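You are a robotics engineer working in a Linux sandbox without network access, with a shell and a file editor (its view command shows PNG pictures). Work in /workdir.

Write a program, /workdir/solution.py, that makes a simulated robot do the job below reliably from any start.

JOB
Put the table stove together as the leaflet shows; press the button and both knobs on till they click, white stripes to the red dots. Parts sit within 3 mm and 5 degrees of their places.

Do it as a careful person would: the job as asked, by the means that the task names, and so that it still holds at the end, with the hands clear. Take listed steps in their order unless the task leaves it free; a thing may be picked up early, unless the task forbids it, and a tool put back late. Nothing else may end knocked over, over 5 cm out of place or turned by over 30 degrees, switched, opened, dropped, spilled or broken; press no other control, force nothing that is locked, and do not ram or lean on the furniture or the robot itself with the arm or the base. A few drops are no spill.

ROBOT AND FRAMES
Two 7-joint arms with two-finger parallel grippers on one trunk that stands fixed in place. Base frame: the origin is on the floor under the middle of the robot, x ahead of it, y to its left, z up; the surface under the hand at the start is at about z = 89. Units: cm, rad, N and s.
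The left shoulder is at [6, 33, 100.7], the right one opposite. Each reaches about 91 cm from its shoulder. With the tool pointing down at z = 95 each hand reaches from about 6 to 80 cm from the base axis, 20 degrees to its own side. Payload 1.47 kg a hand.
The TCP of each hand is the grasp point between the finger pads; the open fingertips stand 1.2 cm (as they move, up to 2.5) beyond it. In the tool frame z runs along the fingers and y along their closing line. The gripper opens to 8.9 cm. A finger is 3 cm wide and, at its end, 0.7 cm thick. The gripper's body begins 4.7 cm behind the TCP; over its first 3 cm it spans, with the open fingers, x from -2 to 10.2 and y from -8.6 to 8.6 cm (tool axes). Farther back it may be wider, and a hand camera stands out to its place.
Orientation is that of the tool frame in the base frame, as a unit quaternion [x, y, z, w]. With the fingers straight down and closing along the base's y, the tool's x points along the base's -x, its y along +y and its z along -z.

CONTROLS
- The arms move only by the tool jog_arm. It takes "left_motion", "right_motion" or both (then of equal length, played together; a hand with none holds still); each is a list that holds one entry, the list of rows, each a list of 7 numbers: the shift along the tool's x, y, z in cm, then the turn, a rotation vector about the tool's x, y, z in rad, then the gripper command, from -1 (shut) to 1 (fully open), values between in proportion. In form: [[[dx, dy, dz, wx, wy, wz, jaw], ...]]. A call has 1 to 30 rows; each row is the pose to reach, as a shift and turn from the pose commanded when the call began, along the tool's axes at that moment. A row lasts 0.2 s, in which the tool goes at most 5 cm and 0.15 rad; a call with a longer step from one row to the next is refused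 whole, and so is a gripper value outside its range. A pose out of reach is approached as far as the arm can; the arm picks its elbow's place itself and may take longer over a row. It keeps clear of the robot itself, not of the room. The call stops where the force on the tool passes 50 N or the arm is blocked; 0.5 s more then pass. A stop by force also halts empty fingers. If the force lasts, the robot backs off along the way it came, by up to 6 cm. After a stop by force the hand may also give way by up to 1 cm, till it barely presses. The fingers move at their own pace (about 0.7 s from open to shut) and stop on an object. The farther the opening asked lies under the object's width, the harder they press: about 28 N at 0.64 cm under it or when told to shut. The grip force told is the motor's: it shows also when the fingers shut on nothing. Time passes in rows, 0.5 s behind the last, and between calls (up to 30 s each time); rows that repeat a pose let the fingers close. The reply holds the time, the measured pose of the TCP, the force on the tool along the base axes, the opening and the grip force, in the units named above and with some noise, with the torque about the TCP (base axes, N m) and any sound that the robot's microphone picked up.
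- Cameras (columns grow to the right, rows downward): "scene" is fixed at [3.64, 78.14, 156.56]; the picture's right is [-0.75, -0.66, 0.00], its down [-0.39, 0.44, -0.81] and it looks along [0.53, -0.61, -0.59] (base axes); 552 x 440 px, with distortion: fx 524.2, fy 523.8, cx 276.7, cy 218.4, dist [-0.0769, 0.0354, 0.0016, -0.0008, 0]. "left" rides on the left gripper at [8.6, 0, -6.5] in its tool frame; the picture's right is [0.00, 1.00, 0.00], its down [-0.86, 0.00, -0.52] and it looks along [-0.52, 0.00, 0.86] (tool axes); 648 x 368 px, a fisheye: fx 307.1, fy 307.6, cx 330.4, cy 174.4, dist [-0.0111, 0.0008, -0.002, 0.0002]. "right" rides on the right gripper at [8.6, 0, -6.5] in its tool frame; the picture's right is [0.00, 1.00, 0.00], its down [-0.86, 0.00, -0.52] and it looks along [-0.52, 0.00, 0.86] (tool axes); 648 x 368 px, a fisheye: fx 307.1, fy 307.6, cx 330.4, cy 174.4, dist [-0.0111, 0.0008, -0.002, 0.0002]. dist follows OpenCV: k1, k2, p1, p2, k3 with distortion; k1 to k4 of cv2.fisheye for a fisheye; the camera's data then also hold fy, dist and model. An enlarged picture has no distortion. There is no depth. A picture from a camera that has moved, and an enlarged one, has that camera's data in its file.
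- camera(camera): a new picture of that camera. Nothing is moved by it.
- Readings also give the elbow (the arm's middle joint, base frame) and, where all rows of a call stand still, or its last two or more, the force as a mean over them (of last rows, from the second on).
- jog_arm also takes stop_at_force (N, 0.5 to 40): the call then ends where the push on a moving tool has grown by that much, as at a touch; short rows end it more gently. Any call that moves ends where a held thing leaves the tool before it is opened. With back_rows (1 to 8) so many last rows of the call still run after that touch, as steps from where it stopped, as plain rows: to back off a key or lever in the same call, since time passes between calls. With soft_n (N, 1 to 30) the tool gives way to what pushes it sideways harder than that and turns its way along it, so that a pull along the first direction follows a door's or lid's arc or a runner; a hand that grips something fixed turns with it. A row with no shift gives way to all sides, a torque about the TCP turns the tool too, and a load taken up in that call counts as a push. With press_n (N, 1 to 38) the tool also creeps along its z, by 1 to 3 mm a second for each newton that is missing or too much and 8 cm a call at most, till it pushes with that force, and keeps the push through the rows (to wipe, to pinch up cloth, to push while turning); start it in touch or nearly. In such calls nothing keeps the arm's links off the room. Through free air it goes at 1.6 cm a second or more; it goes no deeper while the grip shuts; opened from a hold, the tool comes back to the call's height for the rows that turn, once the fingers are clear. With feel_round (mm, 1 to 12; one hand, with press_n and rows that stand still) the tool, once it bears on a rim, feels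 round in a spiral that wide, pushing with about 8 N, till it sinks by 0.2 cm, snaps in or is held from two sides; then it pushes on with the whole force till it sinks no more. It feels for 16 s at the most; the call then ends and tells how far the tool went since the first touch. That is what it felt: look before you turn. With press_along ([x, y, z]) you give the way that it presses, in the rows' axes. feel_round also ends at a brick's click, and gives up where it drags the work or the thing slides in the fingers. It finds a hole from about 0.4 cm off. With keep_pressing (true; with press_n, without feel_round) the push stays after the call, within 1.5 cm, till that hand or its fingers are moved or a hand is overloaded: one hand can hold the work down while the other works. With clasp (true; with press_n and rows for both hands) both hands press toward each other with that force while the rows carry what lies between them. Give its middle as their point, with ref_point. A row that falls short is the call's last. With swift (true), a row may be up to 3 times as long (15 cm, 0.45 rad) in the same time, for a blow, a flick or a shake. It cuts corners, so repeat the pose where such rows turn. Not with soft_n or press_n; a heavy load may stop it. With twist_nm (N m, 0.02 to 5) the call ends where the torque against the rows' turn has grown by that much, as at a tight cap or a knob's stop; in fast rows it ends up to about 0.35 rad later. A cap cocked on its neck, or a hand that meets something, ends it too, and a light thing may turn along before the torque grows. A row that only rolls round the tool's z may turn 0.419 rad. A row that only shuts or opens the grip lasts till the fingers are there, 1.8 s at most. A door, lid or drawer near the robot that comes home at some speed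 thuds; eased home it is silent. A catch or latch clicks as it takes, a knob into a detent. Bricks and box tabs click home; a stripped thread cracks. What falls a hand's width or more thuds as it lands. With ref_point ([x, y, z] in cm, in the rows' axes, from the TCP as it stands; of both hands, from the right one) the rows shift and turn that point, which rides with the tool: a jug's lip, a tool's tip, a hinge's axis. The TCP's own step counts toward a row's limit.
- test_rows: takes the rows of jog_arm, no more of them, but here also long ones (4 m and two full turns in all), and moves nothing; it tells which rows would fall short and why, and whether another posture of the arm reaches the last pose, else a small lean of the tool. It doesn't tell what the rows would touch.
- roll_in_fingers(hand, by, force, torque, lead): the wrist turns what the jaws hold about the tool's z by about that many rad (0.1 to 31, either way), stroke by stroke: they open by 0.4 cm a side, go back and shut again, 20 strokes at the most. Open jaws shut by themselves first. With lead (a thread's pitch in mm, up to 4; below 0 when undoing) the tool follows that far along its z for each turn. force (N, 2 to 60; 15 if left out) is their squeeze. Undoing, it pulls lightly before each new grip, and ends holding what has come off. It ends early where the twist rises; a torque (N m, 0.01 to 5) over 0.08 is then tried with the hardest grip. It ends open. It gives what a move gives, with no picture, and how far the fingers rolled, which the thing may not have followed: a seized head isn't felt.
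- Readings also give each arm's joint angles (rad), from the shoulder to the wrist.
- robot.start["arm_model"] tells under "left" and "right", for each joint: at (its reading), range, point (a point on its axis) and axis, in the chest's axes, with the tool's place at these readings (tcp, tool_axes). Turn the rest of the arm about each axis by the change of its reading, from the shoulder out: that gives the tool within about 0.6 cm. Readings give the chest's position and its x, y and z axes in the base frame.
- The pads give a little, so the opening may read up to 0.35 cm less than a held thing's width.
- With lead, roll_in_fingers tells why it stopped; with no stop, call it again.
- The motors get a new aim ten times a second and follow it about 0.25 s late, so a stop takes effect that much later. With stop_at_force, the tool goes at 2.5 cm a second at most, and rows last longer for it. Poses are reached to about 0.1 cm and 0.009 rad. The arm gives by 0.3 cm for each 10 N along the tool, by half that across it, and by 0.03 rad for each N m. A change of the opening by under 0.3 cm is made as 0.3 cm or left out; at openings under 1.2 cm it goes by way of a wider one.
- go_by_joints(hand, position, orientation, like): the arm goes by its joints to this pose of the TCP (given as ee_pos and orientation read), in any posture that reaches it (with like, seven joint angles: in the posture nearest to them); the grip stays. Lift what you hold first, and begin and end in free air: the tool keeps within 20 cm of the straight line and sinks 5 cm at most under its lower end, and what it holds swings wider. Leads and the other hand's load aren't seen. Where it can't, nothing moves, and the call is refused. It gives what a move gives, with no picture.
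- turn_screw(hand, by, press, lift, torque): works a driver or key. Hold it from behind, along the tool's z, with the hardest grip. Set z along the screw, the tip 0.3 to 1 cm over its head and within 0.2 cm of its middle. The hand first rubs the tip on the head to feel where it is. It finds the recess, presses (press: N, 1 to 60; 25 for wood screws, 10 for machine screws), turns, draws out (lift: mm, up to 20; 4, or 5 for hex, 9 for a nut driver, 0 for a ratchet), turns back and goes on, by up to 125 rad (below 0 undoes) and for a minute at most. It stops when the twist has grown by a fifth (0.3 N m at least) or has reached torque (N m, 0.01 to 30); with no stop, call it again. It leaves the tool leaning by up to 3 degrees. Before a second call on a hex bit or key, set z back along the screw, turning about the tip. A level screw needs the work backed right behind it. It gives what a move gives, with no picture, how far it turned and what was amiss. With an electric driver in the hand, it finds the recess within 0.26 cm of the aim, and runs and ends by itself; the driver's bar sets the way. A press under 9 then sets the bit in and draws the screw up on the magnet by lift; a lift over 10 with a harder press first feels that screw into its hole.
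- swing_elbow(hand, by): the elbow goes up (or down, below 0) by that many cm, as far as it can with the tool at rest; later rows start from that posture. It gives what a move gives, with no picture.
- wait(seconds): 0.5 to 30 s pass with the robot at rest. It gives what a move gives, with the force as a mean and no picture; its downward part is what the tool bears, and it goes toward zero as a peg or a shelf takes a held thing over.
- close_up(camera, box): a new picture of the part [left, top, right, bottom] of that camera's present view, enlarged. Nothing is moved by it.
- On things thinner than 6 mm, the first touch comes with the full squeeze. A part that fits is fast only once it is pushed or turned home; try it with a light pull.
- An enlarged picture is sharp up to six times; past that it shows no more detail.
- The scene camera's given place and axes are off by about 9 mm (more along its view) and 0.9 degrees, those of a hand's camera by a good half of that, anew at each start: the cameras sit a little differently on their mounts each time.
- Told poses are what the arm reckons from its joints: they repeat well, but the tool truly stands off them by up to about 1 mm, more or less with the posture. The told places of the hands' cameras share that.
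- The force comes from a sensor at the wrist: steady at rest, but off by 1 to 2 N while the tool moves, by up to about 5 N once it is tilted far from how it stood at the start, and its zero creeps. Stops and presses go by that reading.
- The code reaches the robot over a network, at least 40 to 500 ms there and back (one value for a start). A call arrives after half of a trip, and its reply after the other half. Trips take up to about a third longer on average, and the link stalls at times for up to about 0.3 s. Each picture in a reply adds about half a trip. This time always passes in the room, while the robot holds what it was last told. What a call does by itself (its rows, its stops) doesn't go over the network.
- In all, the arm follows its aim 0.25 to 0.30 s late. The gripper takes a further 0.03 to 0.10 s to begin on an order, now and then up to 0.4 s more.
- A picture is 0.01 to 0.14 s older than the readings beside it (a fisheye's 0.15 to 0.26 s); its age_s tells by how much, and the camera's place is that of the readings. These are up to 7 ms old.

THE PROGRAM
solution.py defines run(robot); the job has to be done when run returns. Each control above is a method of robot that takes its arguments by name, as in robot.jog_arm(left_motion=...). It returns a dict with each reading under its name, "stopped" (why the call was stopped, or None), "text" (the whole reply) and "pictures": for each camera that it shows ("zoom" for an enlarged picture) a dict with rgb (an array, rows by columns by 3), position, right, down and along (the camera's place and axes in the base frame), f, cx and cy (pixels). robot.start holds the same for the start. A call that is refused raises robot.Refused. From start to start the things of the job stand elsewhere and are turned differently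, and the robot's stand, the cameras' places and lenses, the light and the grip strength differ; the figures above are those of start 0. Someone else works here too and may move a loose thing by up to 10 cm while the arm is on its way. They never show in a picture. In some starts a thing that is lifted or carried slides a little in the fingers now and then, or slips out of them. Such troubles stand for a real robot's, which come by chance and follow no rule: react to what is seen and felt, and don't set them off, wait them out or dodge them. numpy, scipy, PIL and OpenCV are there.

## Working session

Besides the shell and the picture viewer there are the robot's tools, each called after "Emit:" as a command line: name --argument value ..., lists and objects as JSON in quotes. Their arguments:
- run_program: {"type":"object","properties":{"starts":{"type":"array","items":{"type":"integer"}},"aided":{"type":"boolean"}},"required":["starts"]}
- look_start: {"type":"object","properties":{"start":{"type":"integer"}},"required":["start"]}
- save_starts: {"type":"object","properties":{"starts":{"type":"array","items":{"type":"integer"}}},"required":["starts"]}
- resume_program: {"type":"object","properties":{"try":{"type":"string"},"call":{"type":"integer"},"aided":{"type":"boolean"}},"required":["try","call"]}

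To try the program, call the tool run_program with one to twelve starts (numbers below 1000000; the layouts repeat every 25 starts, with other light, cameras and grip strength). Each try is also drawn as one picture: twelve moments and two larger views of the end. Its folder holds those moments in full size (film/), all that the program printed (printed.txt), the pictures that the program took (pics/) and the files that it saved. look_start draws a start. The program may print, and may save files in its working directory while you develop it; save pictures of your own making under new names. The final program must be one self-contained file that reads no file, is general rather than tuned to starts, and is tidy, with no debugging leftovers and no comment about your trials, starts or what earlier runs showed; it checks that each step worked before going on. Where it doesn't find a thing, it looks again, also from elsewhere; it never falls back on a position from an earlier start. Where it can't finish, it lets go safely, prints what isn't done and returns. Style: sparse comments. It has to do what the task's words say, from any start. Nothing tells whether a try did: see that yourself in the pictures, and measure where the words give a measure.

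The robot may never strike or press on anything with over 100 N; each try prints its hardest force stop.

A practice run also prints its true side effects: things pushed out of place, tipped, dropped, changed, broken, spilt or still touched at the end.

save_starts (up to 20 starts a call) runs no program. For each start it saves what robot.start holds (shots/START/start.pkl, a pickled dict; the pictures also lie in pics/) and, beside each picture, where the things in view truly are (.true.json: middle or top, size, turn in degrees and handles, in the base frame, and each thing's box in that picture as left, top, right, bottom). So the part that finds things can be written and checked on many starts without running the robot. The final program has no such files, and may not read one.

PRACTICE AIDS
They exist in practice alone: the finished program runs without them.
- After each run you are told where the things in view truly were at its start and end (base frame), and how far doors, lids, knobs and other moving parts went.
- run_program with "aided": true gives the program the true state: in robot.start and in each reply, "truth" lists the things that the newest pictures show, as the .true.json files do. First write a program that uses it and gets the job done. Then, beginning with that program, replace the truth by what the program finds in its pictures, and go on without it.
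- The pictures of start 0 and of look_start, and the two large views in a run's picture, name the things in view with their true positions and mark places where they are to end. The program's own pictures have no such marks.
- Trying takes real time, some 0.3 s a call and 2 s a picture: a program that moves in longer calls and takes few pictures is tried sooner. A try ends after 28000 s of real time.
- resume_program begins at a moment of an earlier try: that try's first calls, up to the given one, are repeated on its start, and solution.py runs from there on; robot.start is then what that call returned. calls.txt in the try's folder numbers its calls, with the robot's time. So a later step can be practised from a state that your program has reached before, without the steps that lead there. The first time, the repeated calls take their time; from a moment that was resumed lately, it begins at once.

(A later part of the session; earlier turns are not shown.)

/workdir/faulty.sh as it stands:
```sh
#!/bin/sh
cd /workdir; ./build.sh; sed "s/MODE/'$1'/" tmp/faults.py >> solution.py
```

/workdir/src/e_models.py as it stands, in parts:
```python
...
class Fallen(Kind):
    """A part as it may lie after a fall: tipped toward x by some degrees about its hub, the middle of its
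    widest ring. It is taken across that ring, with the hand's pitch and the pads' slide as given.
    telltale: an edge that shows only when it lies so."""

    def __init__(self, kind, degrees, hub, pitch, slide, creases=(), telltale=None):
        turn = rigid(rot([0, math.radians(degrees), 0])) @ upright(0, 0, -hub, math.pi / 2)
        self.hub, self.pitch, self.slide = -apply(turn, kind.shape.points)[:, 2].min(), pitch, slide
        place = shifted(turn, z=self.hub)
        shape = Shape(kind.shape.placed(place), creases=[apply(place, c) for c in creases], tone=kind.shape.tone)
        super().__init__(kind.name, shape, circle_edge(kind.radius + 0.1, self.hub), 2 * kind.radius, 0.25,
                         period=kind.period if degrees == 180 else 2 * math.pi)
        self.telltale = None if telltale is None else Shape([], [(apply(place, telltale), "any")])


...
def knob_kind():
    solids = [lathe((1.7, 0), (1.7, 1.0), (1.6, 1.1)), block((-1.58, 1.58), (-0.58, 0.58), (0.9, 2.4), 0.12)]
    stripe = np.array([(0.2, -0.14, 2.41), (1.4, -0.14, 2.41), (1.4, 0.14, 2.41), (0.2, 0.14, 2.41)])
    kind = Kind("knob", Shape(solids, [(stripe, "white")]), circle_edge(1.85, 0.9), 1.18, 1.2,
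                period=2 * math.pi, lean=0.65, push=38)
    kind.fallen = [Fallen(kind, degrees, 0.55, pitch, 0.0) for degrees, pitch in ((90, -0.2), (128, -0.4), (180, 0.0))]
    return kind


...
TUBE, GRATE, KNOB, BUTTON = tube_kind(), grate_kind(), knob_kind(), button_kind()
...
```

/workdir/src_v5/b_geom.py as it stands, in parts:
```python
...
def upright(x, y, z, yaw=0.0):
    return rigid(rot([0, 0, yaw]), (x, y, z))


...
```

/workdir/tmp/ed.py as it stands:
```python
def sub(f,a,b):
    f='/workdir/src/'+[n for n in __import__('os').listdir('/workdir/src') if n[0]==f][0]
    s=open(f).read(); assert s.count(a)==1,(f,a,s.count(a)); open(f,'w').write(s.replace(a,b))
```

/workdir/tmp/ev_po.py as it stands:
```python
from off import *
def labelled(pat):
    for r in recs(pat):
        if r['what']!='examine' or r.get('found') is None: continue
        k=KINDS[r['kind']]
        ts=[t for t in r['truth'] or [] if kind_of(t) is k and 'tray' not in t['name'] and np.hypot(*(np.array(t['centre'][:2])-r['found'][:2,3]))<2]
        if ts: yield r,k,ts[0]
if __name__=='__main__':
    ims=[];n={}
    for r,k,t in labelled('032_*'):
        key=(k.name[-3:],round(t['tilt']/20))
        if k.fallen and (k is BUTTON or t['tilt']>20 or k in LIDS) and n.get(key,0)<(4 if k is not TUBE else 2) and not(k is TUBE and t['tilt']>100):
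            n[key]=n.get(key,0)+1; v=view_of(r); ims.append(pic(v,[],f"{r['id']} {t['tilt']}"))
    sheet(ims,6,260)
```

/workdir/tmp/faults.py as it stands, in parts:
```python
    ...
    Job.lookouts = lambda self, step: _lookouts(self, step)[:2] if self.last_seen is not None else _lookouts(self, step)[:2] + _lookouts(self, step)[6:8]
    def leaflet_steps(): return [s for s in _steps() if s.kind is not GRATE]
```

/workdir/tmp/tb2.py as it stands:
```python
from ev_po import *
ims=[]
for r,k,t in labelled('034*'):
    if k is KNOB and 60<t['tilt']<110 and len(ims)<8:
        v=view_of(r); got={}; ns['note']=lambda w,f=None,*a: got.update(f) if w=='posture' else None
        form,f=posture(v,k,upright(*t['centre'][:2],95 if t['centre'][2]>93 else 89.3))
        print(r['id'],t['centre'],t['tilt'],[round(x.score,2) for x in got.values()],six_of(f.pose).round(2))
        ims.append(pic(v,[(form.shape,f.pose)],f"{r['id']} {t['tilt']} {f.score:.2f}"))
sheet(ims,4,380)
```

View /workdir/tmp/m.png

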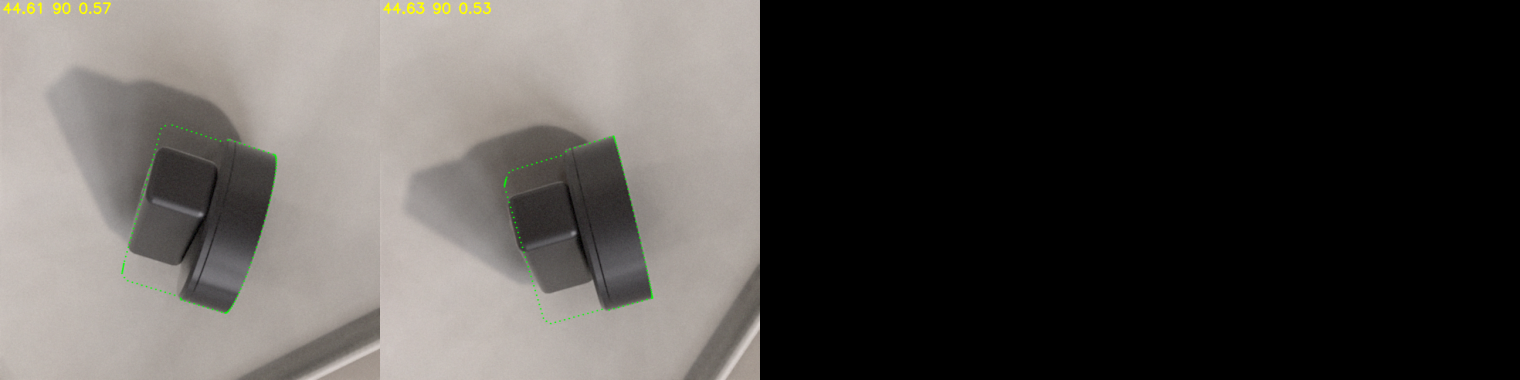

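```bash
cd /workdir/tmp && cat > p4.py <<'E'
from ed import sub
sub('e', "[Fallen(kind, degrees, 0.55, pitch, 0.0) for degrees, pitch in ((90, -0.2), (128, -0.4), (180, 0.0))]", """[Fallen(kind, 90, 0.55, -0.2, 0.0, spin=0), Fallen(kind, 128, 0.55, -0.5, 0.0),
                   Fallen(kind, 180, 0.55, 0.0, 0.0)]""")
sub('e', "creases=(), telltale=None):", "creases=(), telltale=None, spin=math.pi / 2):")
sub('e', "upright(0, 0, -hub, math.pi / 2)", "upright(0, 0, -hub, spin)")
sub('e', "    telltale: an edge that shows only when it lies so.", "    telltale: an edge that shows only when it lies so; spin: its turn about its own axis.")
s=open('faults.py').read()
s=s.replace("""    def leaflet_steps(): return [s for s in _steps() if s.kind is not GRATE]
""","")
open('faults.py','w').write(s)
E
python3 p4.py; python3 tb2.py; cd ..; ./faulty.sh 'tumble quick'
```

```text
44.61 [50.2, -24.0, 91.1] 90 [0.25, 0.54, 0.3, 0.27] [ 50.67 -24.54  89.22  -0.01   0.     2.35]
44.63 [50.2, -24.0, 91.1] 90 [0.25, 0.45, 0.27, 0.22] [ 50.56 -24.45  89.21   0.05  -0.01   2.38]
1516 solution.py
```

Emit:
run_program --starts '[44,43,46,40]' --aided true

```text
start 44: the program ran to its end; ended at 2261 s after 1023 calls; force stops 0; side effects: none; picture: runs/035_start44/film.png
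truly, at the start (base frame, cm): table stove middle [63.0, 13.7, 92.6], turned -83.0 degrees; brass mixing tube middle [46.1, 52.7, 90.5], turned -90.0 degrees; large burner crown middle [53.6, 51.9, 90.9], turned -90.0 degrees; large burner lid middle [59.9, 41.4, 90.1], turned 61.0 degrees; stove grate middle [75.1, 49.0, 91.8], turned -93.0 degrees; brass mixing tube middle [49.1, -12.9, 90.5], turned -15.0 degrees; small burner crown middle [55.8, -12.7, 90.9], turned -66.0 degrees; small burner lid middle [54.5, -23.8, 90.1], turned -90.0 degrees; stove grate middle [75.3, -22.9, 91.8], turned -89.0 degrees; stove knob middle [46.1, 41.7, 90.6], turned -90.0 degrees; stove knob middle [47.0, -24.5, 90.6], turned -90.0 degrees; igniter button middle [47.0, -18.7, 90.1], turned -90.0 degrees; white stove parts tray middle [60.5, -19.0, 89.5], turned -90.0 degrees
truly, at the end (base frame, cm): table stove middle [63.0, 13.7, 92.6], turned -83.0 degrees; brass mixing tube middle [56.0, 39.8, 90.5], turned 136.0 degrees; large burner crown middle [64.2, 23.6, 96.5], turned -119.0 degrees; large burner lid middle [64.2, 23.6, 98.1], turned -72.0 degrees; stove grate middle [64.3, 23.7, 97.6], turned -83.0 degrees; small burner crown middle [66.4, 4.1, 96.5], turned -90.0 degrees; small burner lid middle [66.5, 4.1, 98.1], turned -19.0 degrees; stove grate middle [66.5, 4.2, 97.6], turned -83.0 degrees; stove knob middle [52.4, 17.9, 96.2], turned -83.0 degrees; stove knob middle [54.4, -0.5, 96.2], turned 2.0 degrees; igniter button middle [51.4, 26.4, 95.8], turned 65.0 degrees; grey stove parts tray middle [59.6, 47.1, 89.5], turned -90.0 degrees; white stove parts tray middle [60.5, -19.0, 89.5], turned -90.0 degrees

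start 43: the program ran to its end; ended at 1362 s after 722 calls; force stops 7, the hardest at 50 N; side effects: none; picture: runs/035_start43/film.png
truly, at the start (base frame, cm): table stove middle [55.4, -5.0, 92.6], turned 3.0 degrees; brass mixing tube middle [41.2, 30.9, 90.5], turned -95.0 degrees; large burner crown middle [48.6, 29.6, 90.9], turned -95.0 degrees; large burner lid middle [47.0, 18.1, 90.1], turned -5.0 degrees; stove grate middle [71.1, 26.2, 91.8], turned 75.0 degrees; brass mixing tube middle [41.6, -37.3, 90.5], turned -83.0 degrees; small burner crown middle [50.8, -24.7, 90.5], turned 47.0 degrees; small burner lid middle [50.2, -46.7, 90.1], turned -83.0 degrees; stove grate middle [70.0, -41.3, 91.8], turned -48.0 degrees; stove knob middle [40.3, 20.0, 90.6], turned -95.0 degrees; stove knob middle [42.8, -48.3, 90.6], turned -83.0 degrees; igniter button middle [42.2, -42.5, 90.1], turned -83.0 degrees; grey stove parts tray middle [54.2, 24.4, 89.5], turned -95.0 degrees; white stove parts tray middle [55.6, -41.3, 89.5], turned -83.0 degrees
truly, at the end (base frame, cm): table stove middle [55.4, -5.0, 92.6], turned 3.0 degrees; large burner crown middle [45.5, -3.2, 96.5], turned -57.0 degrees; large burner lid middle [45.5, -3.2, 98.1], turned 61.0 degrees; stove grate middle [45.4, -3.2, 97.6], turned 3.0 degrees; small burner crown middle [65.0, -2.2, 96.5], turned 3.0 degrees; small burner lid middle [65.1, -2.2, 98.1], turned 50.0 degrees; stove grate middle [65.0, -2.2, 97.6], turned 3.0 degrees; stove knob middle [61.3, -14.8, 96.2], turned 3.0 degrees; stove knob middle [55.4, -60.7, 90.2], turned 4.0 degrees; igniter button middle [42.0, -15.9, 95.8], turned 2.0 degrees; white stove parts tray middle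 [55.6, -41.3, 89.5], turned -83.0 degrees; grey stove parts tray middle [54.2, 24.3, 89.5], turned -95.0 degrees

start 46: the program ran to its end; ended at 1533 s after 802 calls; force stops 0; side effects: gs button on the floor; picture: runs/035_start46/film.png
truly, at the start (base frame, cm): table stove middle [63.5, 8.4, 92.6], turned -86.0 degrees; brass mixing tube middle [49.2, 46.7, 90.5], turned -84.0 degrees; large burner crown middle [56.8, 46.7, 90.9], turned -84.0 degrees; large burner lid middle [56.7, 34.9, 90.2], turned 95.0 degrees; stove grate middle [72.1, 44.8, 91.8], turned 40.0 degrees; brass mixing tube middle [45.8, -16.3, 90.5], turned -163.0 degrees; small burner crown middle [54.7, -22.0, 90.9], turned -118.0 degrees; small burner lid middle [54.5, -28.8, 90.1], turned -90.0 degrees; stove grate middle [71.3, -27.8, 91.8], turned 78.0 degrees; stove knob middle [50.3, 35.8, 90.6], turned -84.0 degrees; stove knob middle [47.0, -29.5, 90.6], turned -90.0 degrees; igniter button middle [47.0, -23.7, 90.1], turned -90.0 degrees; white stove parts tray middle [60.5, -24.0, 89.5], turned -90.0 degrees
truly, at the end (base frame, cm): table stove middle [63.5, 8.4, 92.6], turned -86.0 degrees; large burner crown middle [65.1, 18.3, 96.5], turned -110.0 degrees; large burner lid middle [65.1, 18.3, 98.1], turned -156.0 degrees; stove grate middle [65.1, 18.3, 97.6], turned 4.0 degrees; brass mixing tube middle [51.0, -15.4, 90.8], turned 166.0 degrees; small burner crown middle [66.5, -1.3, 96.5], turned -123.0 degrees; small burner lid middle [66.5, -1.3, 98.1], turned -47.0 degrees; stove grate middle [66.5, -1.3, 97.6], turned 94.0 degrees; stove knob middle [48.1, 39.4, 91.0], turned 59.0 degrees; stove knob middle [53.8, 2.3, 96.2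], turned -86.0 degrees; igniter button middle [25.2, -21.5, 0.7], turned -57.0 degrees; grey stove parts tray middle [63.2, 42.6, 89.5], turned -84.0 degrees; white stove parts tray middle [60.6, -24.3, 89.5], turned -89.0 degrees

start 40: the program ran to its end; ended at 1389 s after 730 calls; force stops 1, the hardest at 50 N; side effects: none; picture: runs/035_start40/film.png
truly, at the start (base frame, cm): table stove middle [60.4, -0.6, 92.6], turned 83.0 degrees; brass mixing tube middle [49.8, 37.6, 90.5], turned -86.0 degrees; large burner crown middle [57.3, 37.5, 90.9], turned -86.0 degrees; large burner lid middle [57.4, 29.5, 90.1], turned -55.0 degrees; stove grate middle [73.5, 35.5, 91.8], turned 70.0 degrees; brass mixing tube middle [52.3, -28.2, 90.5], turned -111.0 degrees; small burner crown middle [57.1, -29.5, 90.9], turned -90.0 degrees; small burner lid middle [57.1, -39.1, 90.1], turned -90.0 degrees; stove grate middle [70.3, -37.8, 92.0], turned -98.0 degrees; stove knob middle [50.6, 26.6, 90.6], turned -86.0 degrees; stove knob middle [49.6, -39.8, 90.6], turned -90.0 degrees; igniter button middle [49.6, -34.0, 90.1], turned -90.0 degrees; white stove parts tray middle [63.1, -34.4, 89.5], turned -90.0 degrees
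truly, at the end (base frame, cm): table stove middle [60.4, -0.6, 92.6], turned 83.0 degrees; large burner crown middle [57.0, -10.1, 96.5], turned -168.0 degrees; large burner lid middle [57.0, -10.1, 98.1], turned -166.0 degrees; stove grate middle [59.3, 9.5, 97.6], turned 83.0 degrees; brass mixing tube middle [57.6, -29.4, 90.5], turned -72.0 degrees; small burner crown middle [59.3, 9.4, 96.5], turned -53.0 degrees; small burner lid middle [59.3, 9.4, 98.1], turned 129.0 degrees; stove grate middle [56.9, -10.1, 97.6], turned -97.0 degrees; stove knob middle [71.1, 3.6, 96.2], turned 84.0 degrees; stove knob middle [50.5, -55.9, 90.2], turned -126.0 degrees; igniter button middle [68.8, -15.7, 95.8], turned -124.0 degrees; grey stove parts tray middle [63.7, 33.1, 89.5], turned -86.0 degrees; white stove parts tray middle [63.3, -34.3, 89.5], turned -91.0 degrees
```

```bash
cd /workdir; python3 tmp/tum.py runs/035* | sed -E 's/<WIND[^>]*>/W/g; s/<ELBOW[^>]*>/E/g; s/\(1 is at[^>]*>/>/g' | grep -v "^STEP.*call [0-9]* t [0-9.]*: s p0[^<]*<INJECT[^<]*check 0.[6-9][0-9]* tilt 0 $" | cut -c1-1100; grep -h "END\|unw" runs/035*/log.txt | cut -c1-220
```

```text
===== runs/035_start40

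STEP tube left call 38 t 66.5: s p0:.88 p0:.97 [tilt 0 d0.1] <INJECT tumble 0.8 0.5 1.16> grip(r w2.23 t-0.36 l0.30) {[57.3, -29.6, 90.5] -72.0 77} s p1:.67 p1:.42 (11 fruitless) <GAVE UP the tube on the stove's left could not be put on> <DOUBTFUL> 
STEP knob left call 448 t 818.4: s p0:.84 p0:.87 [tilt 0 d0.0] <INJECT tumble 0.1 0.9 1.41> grip(r w3.36 t-0.11 l0.30) <471 jog_arm ['the right wrist leant on something, up to 6 N']> <473 wait ['the right wrist leant on something, up to 5 N']> <474 jog_arm ['the right wrist leant on something, up to 5 N']> s p0:.78 <485 jog_arm ['stopped in row 3 (right hand): the force on the tool passed its limit at 50 N (the readings are from after the stop)> <the right hand stopped short: stopped in row 3 (right hand): the force on the tool passed its limit at 50 N (the readings are from> s p0:.84 <the right hand stopped short: stopped in row 1 (right hand): the force on the tool changed by as much as was asked; the commanded > s p0:.73 <the right hand stopped short: stopped in row 1 (right hand): the force on the tool changed by as much as was asked; the commanded > s p0:.76 <the right hand stopped 
STEP knob right call 568 t 1074.2: s p0:.90 p0:.85 [tilt 0 d0.0] <INJECT flip 12.071225784172304> grip(l w0.0 t1.00 l0.30) <the grip is 0.0 cm wide> s p0:.88 p0:.92 [tilt 0 d0.1] grip(l w1.2 t0.23 l0.01) s p0:.91 p0:.88 [tilt 0 d0.1] grip(l w1.2 t-1.74 l0.30) check 0.93 tilt 0 
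STEP button left call 647 t 1237.0: s p0:.80 p0:.85 [tilt 0 d0.1] <INJECT tumble 0.1 0.6 1.26> grip(r w1.79 t0.02 l0.31) {[47.8, -28.4, 90.3] 35.0 90} s p1:.98 p1:.98 [tilt 90 d0.1] grip(r w1.84 t2.07 l0.01) TIP(10.86 [-10.5 0.] 1.02 w 1.79 ) p0:.82 p0:.84 [tilt 0 d0.1] grip(r w1.79 t0.33 l0.25) check 0.84 tilt 0 <All parts are on.> <END calls 730 cpu 187.2 elbow 20.7 wind [1.467 1.299 1.686] j6 -1.393>
===== runs/035_start43

STEP tube right call 62 t 109.9: s s s p0:.91 p0:.92 [tilt 0 d0.0] <INJECT tumble 0.3 0.8 1.34> grip(r w2.22 t0.38 l0.30) {[46.8, -44.1, 90.5] -52.0 77} s p1:.95 p1:.96 [tilt 77 d0.1] {[46.8, -44.1, 90.5] -52.0 77} <the fingers met something> s p1:.92 p1:.96 [tilt 77 d0.0] {[46.8, -44.1, 90.5] -52.0 77} <the fingers met something> s p1:.93 p1:.95 [tilt 77 d0.1] {[46.8, -44.1, 90.5] -52.0 77} <the fingers met something> s p1:.96 p1:.95 [tilt 77 d0.0] grip(r w2.18 t-1.96 l0.01) TIP(18.25 [-10.5 0.] 0.74 w 2.18 ) p0:.90 p0:.95 [tilt 0 d0.0] grip(r w2.38 t0.14 l0.10) check 0.88 tilt 0 
STEP knob left call 471 t 857.5: s p0:.95 p0:.91 [tilt 0 d0.1] <INJECT tumble 0.3 0.3 1.35> grip(r w3.39 t-0.28 l0.30) {[55.4, -60.7, 90.2] 4.0 129} s p2:.94 <508 jog_arm ['stopped in row 5 (right hand): the force on the tool passed its limit at 50 N (the readings are from after the stop)> <the right hand stopped short: stopped in row 5 (right hand): the force on the tool passed its limit at 50 N (the readings are from> s p2:.97 <520 jog_arm ['stopped in row 6 (right hand): the force on the tool passed its limit at 50 N (the readings are from after the stop)> <the right hand stopped short: stopped in row 6 (right hand): the force on the tool passed its limit at 50 N (the readings are from> s p2:.98 <532 jog_arm ['stopped in row 5 (right hand): the force on the tool passed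 its limit at 50 N (the readings are from after the stop)> <the right hand stopped short: stopped in row 5 (right hand
STEP knob right call 599 t 1113.0: s s s p0:.91 p0:.97 [tilt 0 d0.0] <INJECT flip 0.9864779713024914> grip(r w3.35 t-1.60 l0.30) TIP(0.99 [-10.5 0.] 1.28 w 3.31 ) p2:.86 p2:.60 [tilt 129 d0.5] grip(r w3.39 t-1.75 l0.53) TIP(0.48 [-12.4 -13.5] 1.34 w 3.39 ) p0:.77 p0:.85 [tilt 0 d0.0] grip(r w1.21 t-0.21 l0.10) <felt [-0.007 0.044 0. ] F [1.3 1. 1.4] w 1.21> check 0.88 tilt 0 
STEP button left call 684 t 1296.8: s p0:.83 p0:.89 [tilt 0 d0.1] <INJECT tumble 0.1 3.4 1.27> grip(r w1.79 t0.03 l0.00) check 0.95 tilt 0 <All parts are on.> <END calls 722 cpu 161.3 elbow 25.1 wind [1.081 1.028 1.691] j6 0.817>
===== runs/035_start44

STEP tube left call 38 t 72.0: s p0:.93 p- s p0:.93 p0:.96 [tilt 0 d0.1] <INJECT tumble 0.2 0.7 1.51> grip(l w2.23 t0.50 l0.30) W W W {[55.9, 40.3, 90.5] 147.0 85} s p1:.88 p1:.94 [tilt 85 d0.0] {[55.9, 40.5, 90.5] 140.0 77} <the fingers met something> s p1:.88 p1:.94 [tilt 77 d0.1] {[55.9, 40.5, 90.5] 140.0 77} <the fingers met something> s p1:.85 p1:.93 [tilt 77 d0.1] {[55.9, 40.5, 90.5] 140.0 77} <the fingers met something> s p1:.80 p1:.96 [tilt 77 d0.0] {[55.9, 40.5, 90.5] 140.0 77} <the fingers met something> s p1:.88 p1:.94 [tilt 77 d0.1] {[55.9, 40.5, 90.5] 140.0 77} <the fingers met something> s p1:.88 p1:.96 [tilt 77 d0.1] {[55.9, 40.
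STEP small lid right call 483 t 965.6: s p0:.88 p0:.85 [tilt 0 d0.1] <INJECT tumble 0.4 0.6 1.55> grip(r w4.67 t0.59 l0.55) W W W W W {[57.5, -25.0, 90.1] -105.0 180} W W s p1:1.20 p1:.82 [tilt 180 d0.0] grip(r w4.65 t-0.93 l0.60) TIP(1.48 [-10.5 0.] 0.94 w 4.65 ) p0:.88 p0:.91 [tilt 0 d0.0] grip(l w4.67 t-0.11
STEP knob right call 693 t 1383.6: s p0:.90 p0:.91 [tilt 0 d0.1] <INJECT flip 11.329795710282719> grip(r w3.4 t-0.21 l0.30) TIP(11.33 [-12.4 -13.5] 0.86 w 3.4 ) p1:.74 p1:.76 [tilt 89 d0.0] grip(r w3.31 t0.81 l0.21) {[54.8, 13.5, 97.5] -6.0 169} <the right hand stopped short: stopped in row 6 (right hand): the force on the tool changed by as much as was asked; the commanded > p1:.64 p1:.77 [tilt 89 d0.0] grip(r w3.31 t0.81 l0.22) {[54.8, 13.4, 97.7] -5.0 170} <the right hand stopped short: stopped in row 5 (right hand): the force on the tool changed by as much as was asked; the commanded > p1:.66 p1:.76 [tilt 89 d0.1] grip(r w3.31 t0.82 l0.22) {[54.8, 13.5, 97.4] -3.0 169} <the right hand stopped short: stopped in row 6 (right hand): the force on the tool changed by as much as was asked; the commanded > p1:.63 p1:.78 [tilt 89 d0.0] grip(r w3.31 t0.82 l0.23) {[54.7, 13.5, 97.4] -6.0 169} 
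STEP button left call 961 t 2138.3: s p0:.91 p0:.91 [tilt 0 d0.1] <INJECT tumble 0.2 0.3 1.03> grip(r w1.77 t-0.07 l0.30) s p0:.87 p0:.83 [tilt 0 d0.1] grip(r w1.79 t0.13 l0.40) check 0.93 tilt 0 <All parts are on.> <END calls 1023 cpu 314.5 elbow 8.2 wind [0.971 0.904 1.923] j6 0.422>
===== runs/035_start46

STEP tube right call 108 t 185.8: s p0:.89 p0:.92 [tilt 0 d0.1] <INJECT tumble 0.3 0.6 1.44> grip(r w2.41 t-0.39 l0.30) {[51.0, -15.4, 90.8] 166.0 108} s s p1:.44 (9 fruitless) <GAVE UP the tube on the stove's right could not be put on> <DOUBTFUL> 
STEP knob left call 463 t 808.3: s p0:.89 p0:.87 [tilt 0 d0.1] <INJECT tumble 0.1 0.5 1.19> grip(l w3.4 t0.04 l0.30) {[48.1, 39.4, 91.0] 59.0 15} s p3:.66 p- s p3:.69 p2:.47 s s s p- s p2:.44 (7 fruitless) <GAVE UP the knob on the stove's left could not be put on> <DOUBTFUL> 
STEP button left call 734 t 1411.8: s p0:.91 p0:.88 [tilt 0 d0.1] <INJECT tumble 0.2 0.6 1.2> grip(r w1.78 t0.06 l0.30) (12 fruitless) <GAVE UP the button on the stove's left could not be put on> <DOUBTFUL> <All parts are on.> <END calls 802 cpu 234.5 elbow 15.6 wind [0.94 1.056 1.707] j6 0.609>
END calls 730 cpu 187.2 elbow 20.7 wind [1.467 1.299 1.686] j6 -1.393
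END calls 722 cpu 161.3 elbow 25.1 wind [1.081 1.028 1.691] j6 0.817
END calls 1023 cpu 314.5 elbow 8.2 wind [0.971 0.904 1.923] j6 0.422
END calls 802 cpu 234.5 elbow 15.6 wind [0.94  1.056 1.707] j6 0.609
```

```bash
cd /workdir && awk '/STEP knob on the stove.s left/,/STEP knob on the stove.s right/' runs/035_start43/log.txt | grep -v "^       " | cut -c1-200 | sed -n 8,32p;  awk '/STEP knob on the stove.s left/,/STEP knob on the stove.s right/' runs/035_start40/log.txt | grep -v "^       " | cut -c1-200 | sed -n 8,42p; awk '/STEP knob on the stove.s right/,/STEP button/' runs/035_start44/log.txt | grep -v "^       " | cut -c1-200 | sed -n 8,32p
```

```text
INJECT tumble 0.3 0.3 1.35
 gripped right w 3.39 F 28.2 turn -0.28 lean 0.30 gap 1.22
     493 jog_arm ['heard: thud']
TROUBLE at call 495 [ 48.88 -46.76 104.5 ] w 4.84
knob on the stove's left: INJECTED tumble
 survey 0.67(55.3,-60.7,89.3) 0.65(54.6,-60.8,89.3) 0.55(28.5,-45.7,89.3) 0.55(32.8,-58.1,89.3) 0.96(54.8,-60.8,89.2) 0.79(33.0,-58.2,89.3) 0.90(54.6,-60.8,89.3)
 posture [0.18, 0.45, 0.94, 0.26]
 examine 0.94 [ 54.9  -60.72  88.95]
     508 jog_arm ['stopped in row 5 (right hand): the force on the tool passed its limit at 50 N (the readings are from after the stop); the commanded pose is now the measured one']
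knob on the stove's left: the right hand stopped short: stopped in row 5 (right hand): the force on the tool passed its limit at 50 N (the readings are from after the stop); the commanded pose is now 
 survey 0.78(55.3,-60.7,89.3) 0.65(54.6,-60.7,89.3) 0.55(28.6,-45.5,89.3) 0.49(32.8,-58.1,89.3) 0.96(54.8,-60.8,89.2) 0.80(33.0,-58.1,89.3) 0.97(54.6,-60.8,89.3) 0.48(32.6,-58.2,89.3)
 posture [0.18, 0.41, 0.97, 0.18]
 examine 0.97 [ 54.9  -60.72  88.97]
     520 jog_arm ['stopped in row 6 (right hand): the force on the tool passed its limit at 50 N (the readings are from after the stop); the commanded pose is now the measured one']
knob on the stove's left: the right hand stopped short: stopped in row 6 (right hand): the force on the tool passed its limit at 50 N (the readings are from after the stop); the commanded pose is now 
 survey 0.74(55.3,-60.7,89.3) 0.64(54.8,-60.9,89.3) 0.60(28.7,-45.6,89.3) 0.49(32.8,-58.2,89.3) 0.96(54.8,-60.8,89.2) 0.71(33.1,-58.2,89.3) 0.55(28.5,-45.9,89.3) 0.87(54.6,-60.7,89.3)
 posture [0.19, 0.28, 0.98, 0.26]
 examine 0.98 [ 54.92 -60.72  88.96]
     532 jog_arm ['stopped in row 5 (right hand): the force on the tool passed its limit at 50 N (the readings are from after the stop); the commanded pose is now the measured one']
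knob on the stove's left: the right hand stopped short: stopped in row 5 (right hand): the force on the tool passed its limit at 50 N (the readings are from after the stop); the commanded pose is now 
 survey 0.70(55.3,-60.7,89.3) 0.62(54.5,-60.8,89.3) 0.55(32.9,-58.1,89.3) 0.54(28.4,-46.2,89.3) 1.00(54.8,-60.8,89.2) 0.67(33.1,-58.1,89.3) 0.90(54.6,-60.8,89.3)
 posture [0.18, 0.47, 0.98, 0.26]
 examine 0.98 [ 54.93 -60.74  88.97]
     544 jog_arm ['stopped in row 5 (right hand): the force on the tool passed its limit at 50 N (the readings are from after the stop); the commanded pose is now the measured one']
knob on the stove's left: the right hand stopped short: stopped in row 5 (right hand): the force on the tool passed its limit at 50 N (the readings are from after the stop); the commanded pose is now 
INJECT tumble 0.1 0.9 1.41
 gripped right w 3.36 F 27.5 turn -0.11 lean 0.30 gap 1.31
     471 jog_arm ['the right wrist leant on something, up to 6 N']
     472 jog_arm ['the right wrist leant on something, up to 6 N', 'heard: thud']
     473 wait ['the right wrist leant on something, up to 5 N']
     474 jog_arm ['the right wrist leant on something, up to 5 N']
TROUBLE at call 474 [ 54.25 -37.43 104.48] w 4.76
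knob on the stove's left: INJECTED tumble
 survey 1.00(50.4,-56.0,89.3) 0.63(57.2,-30.9,89.3) 0.62(38.4,-45.7,89.3) 0.58(50.3,-56.2,89.3) 0.46(36.1,-40.7,89.3) 0.70(50.3,-56.0,89.3) 0.56(38.1,-46.0,89.3) 0.52(36.0,-40.9,89.3) 0.51(56.7,-30.6,
 posture [0.78, 0.45, 0.28, 0.36]
 examine 0.78 [ 50.53 -55.87  89.01]
     485 jog_arm ['stopped in row 3 (right hand): the force on the tool passed its limit at 50 N (the readings are from after the stop); the commanded pose is now the measured one']
knob on the stove's left: the right hand stopped short: stopped in row 3 (right hand): the force on the tool passed its limit at 50 N (the readings are from after the stop); the commanded pose is now 
 survey 0.74(50.5,-56.0,89.3) 0.59(50.5,-56.3,89.3) 0.52(56.9,-30.9,89.3) 0.51(39.2,-45.5,89.3) 0.71(50.6,-56.0,89.3) 0.58(56.7,-30.3,89.3) 0.46(35.9,-41.1,89.3) 0.83(50.4,-56.1,89.3) 0.50(57.0,-31.1,
 posture [0.84, 0.44, 0.28, 0.46]
 examine 0.84 [ 50.54 -55.83  89.01]
     495 jog_arm ['TOUCH']
knob on the stove's left: the right hand stopped short: stopped in row 1 (right hand): the force on the tool changed by as much as was asked; the commanded pose now lies on the row's line, as far alon
 survey 0.97(50.5,-56.0,89.3) 0.57(57.3,-29.8,89.3) 0.64(50.6,-56.2,89.3) 0.56(57.1,-30.8,89.3) 0.49(38.6,-45.8,89.3) 0.70(50.6,-55.9,89.3) 0.53(35.9,-41.3,89.3) 0.45(57.3,-30.0,89.3) 0.83(50.4,-56.1,
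 posture [0.73, 0.44, 0.28, 0.45]
 examine 0.73 [ 50.55 -55.89  89.05]
     505 jog_arm ['TOUCH']
knob on the stove's left: the right hand stopped short: stopped in row 1 (right hand): the force on the tool changed by as much as was asked; the commanded pose now lies on the row's line, as far alon
 survey 1.00(50.6,-56.0,89.3) 0.47(57.4,-29.9,89.3) 0.67(57.4,-30.9,89.3) 0.58(50.6,-56.3,89.3) 0.52(36.1,-41.0,89.3) 0.48(39.2,-45.7,89.3) 0.72(50.5,-56.1,89.3) 0.59(56.8,-30.6,89.3) 0.54(38.4,-45.2,
 posture [0.76, 0.42, 0.3, 0.5]
 examine 0.76 [ 50.56 -55.95  89.06]
     518 jog_arm ['TOUCH']
knob on the stove's left: the right hand stopped short: stopped in row 1 (right hand): the force on the tool changed by as much as was asked; the commanded pose now lies on the row's line, as far alon
 survey 0.76(50.5,-56.0,89.3) 0.60(50.5,-56.2,89.3) 0.53(39.2,-45.7,89.3) 0.46(36.2,-41.1,89.3) 0.74(50.7,-56.1,89.3) 0.61(56.8,-30.6,89.3) 0.51(38.4,-45.5,89.3) 0.50(36.0,-41.1,89.3) 0.83(50.4,-56.1,
 posture [0.83, 0.44, 0.29, 0.44]
 examine 0.83 [ 50.51 -55.91  89.05]
     531 jog_arm ['TOUCH']
knob on the stove's left: the right hand stopped short: stopped in row 1 (right hand): the force on the tool changed by as much as was asked; the commanded pose now lies on the row's line, as far alon
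 survey 0.83(50.5,-56.0,89.3) 0.58(50.5,-56.2,89.3) 0.55(56.9,-30.8,89.3) 0.46(38.7,-45.3,89.3) 0.74(50.7,-56.1,89.3) 0.58(56.8,-30.7,89.3) 0.54(38.4,-45.3,89.3) 0.49(35.9,-41.2,89.3) 0.76(50.5,-56.1,
 posture [0.74, 0.44, 0.28, 0.47]
INJECT flip 11.329795710282719
 gripped right w 3.4 F 27.4 turn -0.21 lean 0.30 gap 10.62
     717 jog_arm ['TOUCH']
 tipped right cost 11.33 [-12.4 -13.5] [-0.001  0.003  0.414] turn 0.86 w 3.4 q [ 0.093  0.182  0.175  2.154  1.546  1.005 -2.255] elbow [ 16.2  -31.11 128.61]
knob on the stove's right: INJECTED flip
 posture [0.19, 0.74, 0.29, 0.2]
 examine 0.74 [54.22 -0.09 94.91]
 posture [0.33, 0.76, 0.46, 0.42]
 examine 0.76 [54.27 -0.11 94.97]
 examined 0.83 [54.276 -0.09  95.006 -0.007 -0.016 -1.734] TRUE d=[ 0.036  0.006 -0.015] yaw 81.0 tilt 89
 gripped right w 3.31 F 28.0 turn 0.81 lean 0.21 gap 0.59
     743 jog_arm ['TOUCH']
TROUBLE at call 743 [54.83 12.47 98.84] w 3.31
     749 jog_arm ['TOUCH']
knob on the stove's right: the right hand stopped short: stopped in row 6 (right hand): the force on the tool changed by as much as was asked; the commanded pose now lies on the row's line, as far alo
 posture [0.3, 0.64, 0.25, 0.23]
 examine 0.64 [54.37 -0.11 94.96]
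 posture [0.33, 0.77, 0.45, 0.42]
 examine 0.77 [54.39 -0.13 94.93]
 examined 0.83 [54.401 -0.105 94.983 -0.012 -0.025 -1.724] TRUE d=[0.009 0.007 0.003] yaw 82.0 tilt 89
 gripped right w 3.31 F 27.4 turn 0.81 lean 0.22 gap 0.58
     769 jog_arm ['TOUCH']
TROUBLE at call 769 [54.89 12.49 99.07] w 3.31
     775 jog_arm ['TOUCH']
knob on the stove's right: the right hand stopped short: stopped in row 5 (right hand): the force on the tool changed by as much as was asked; the commanded pose now lies on the row's line, as far alo
```

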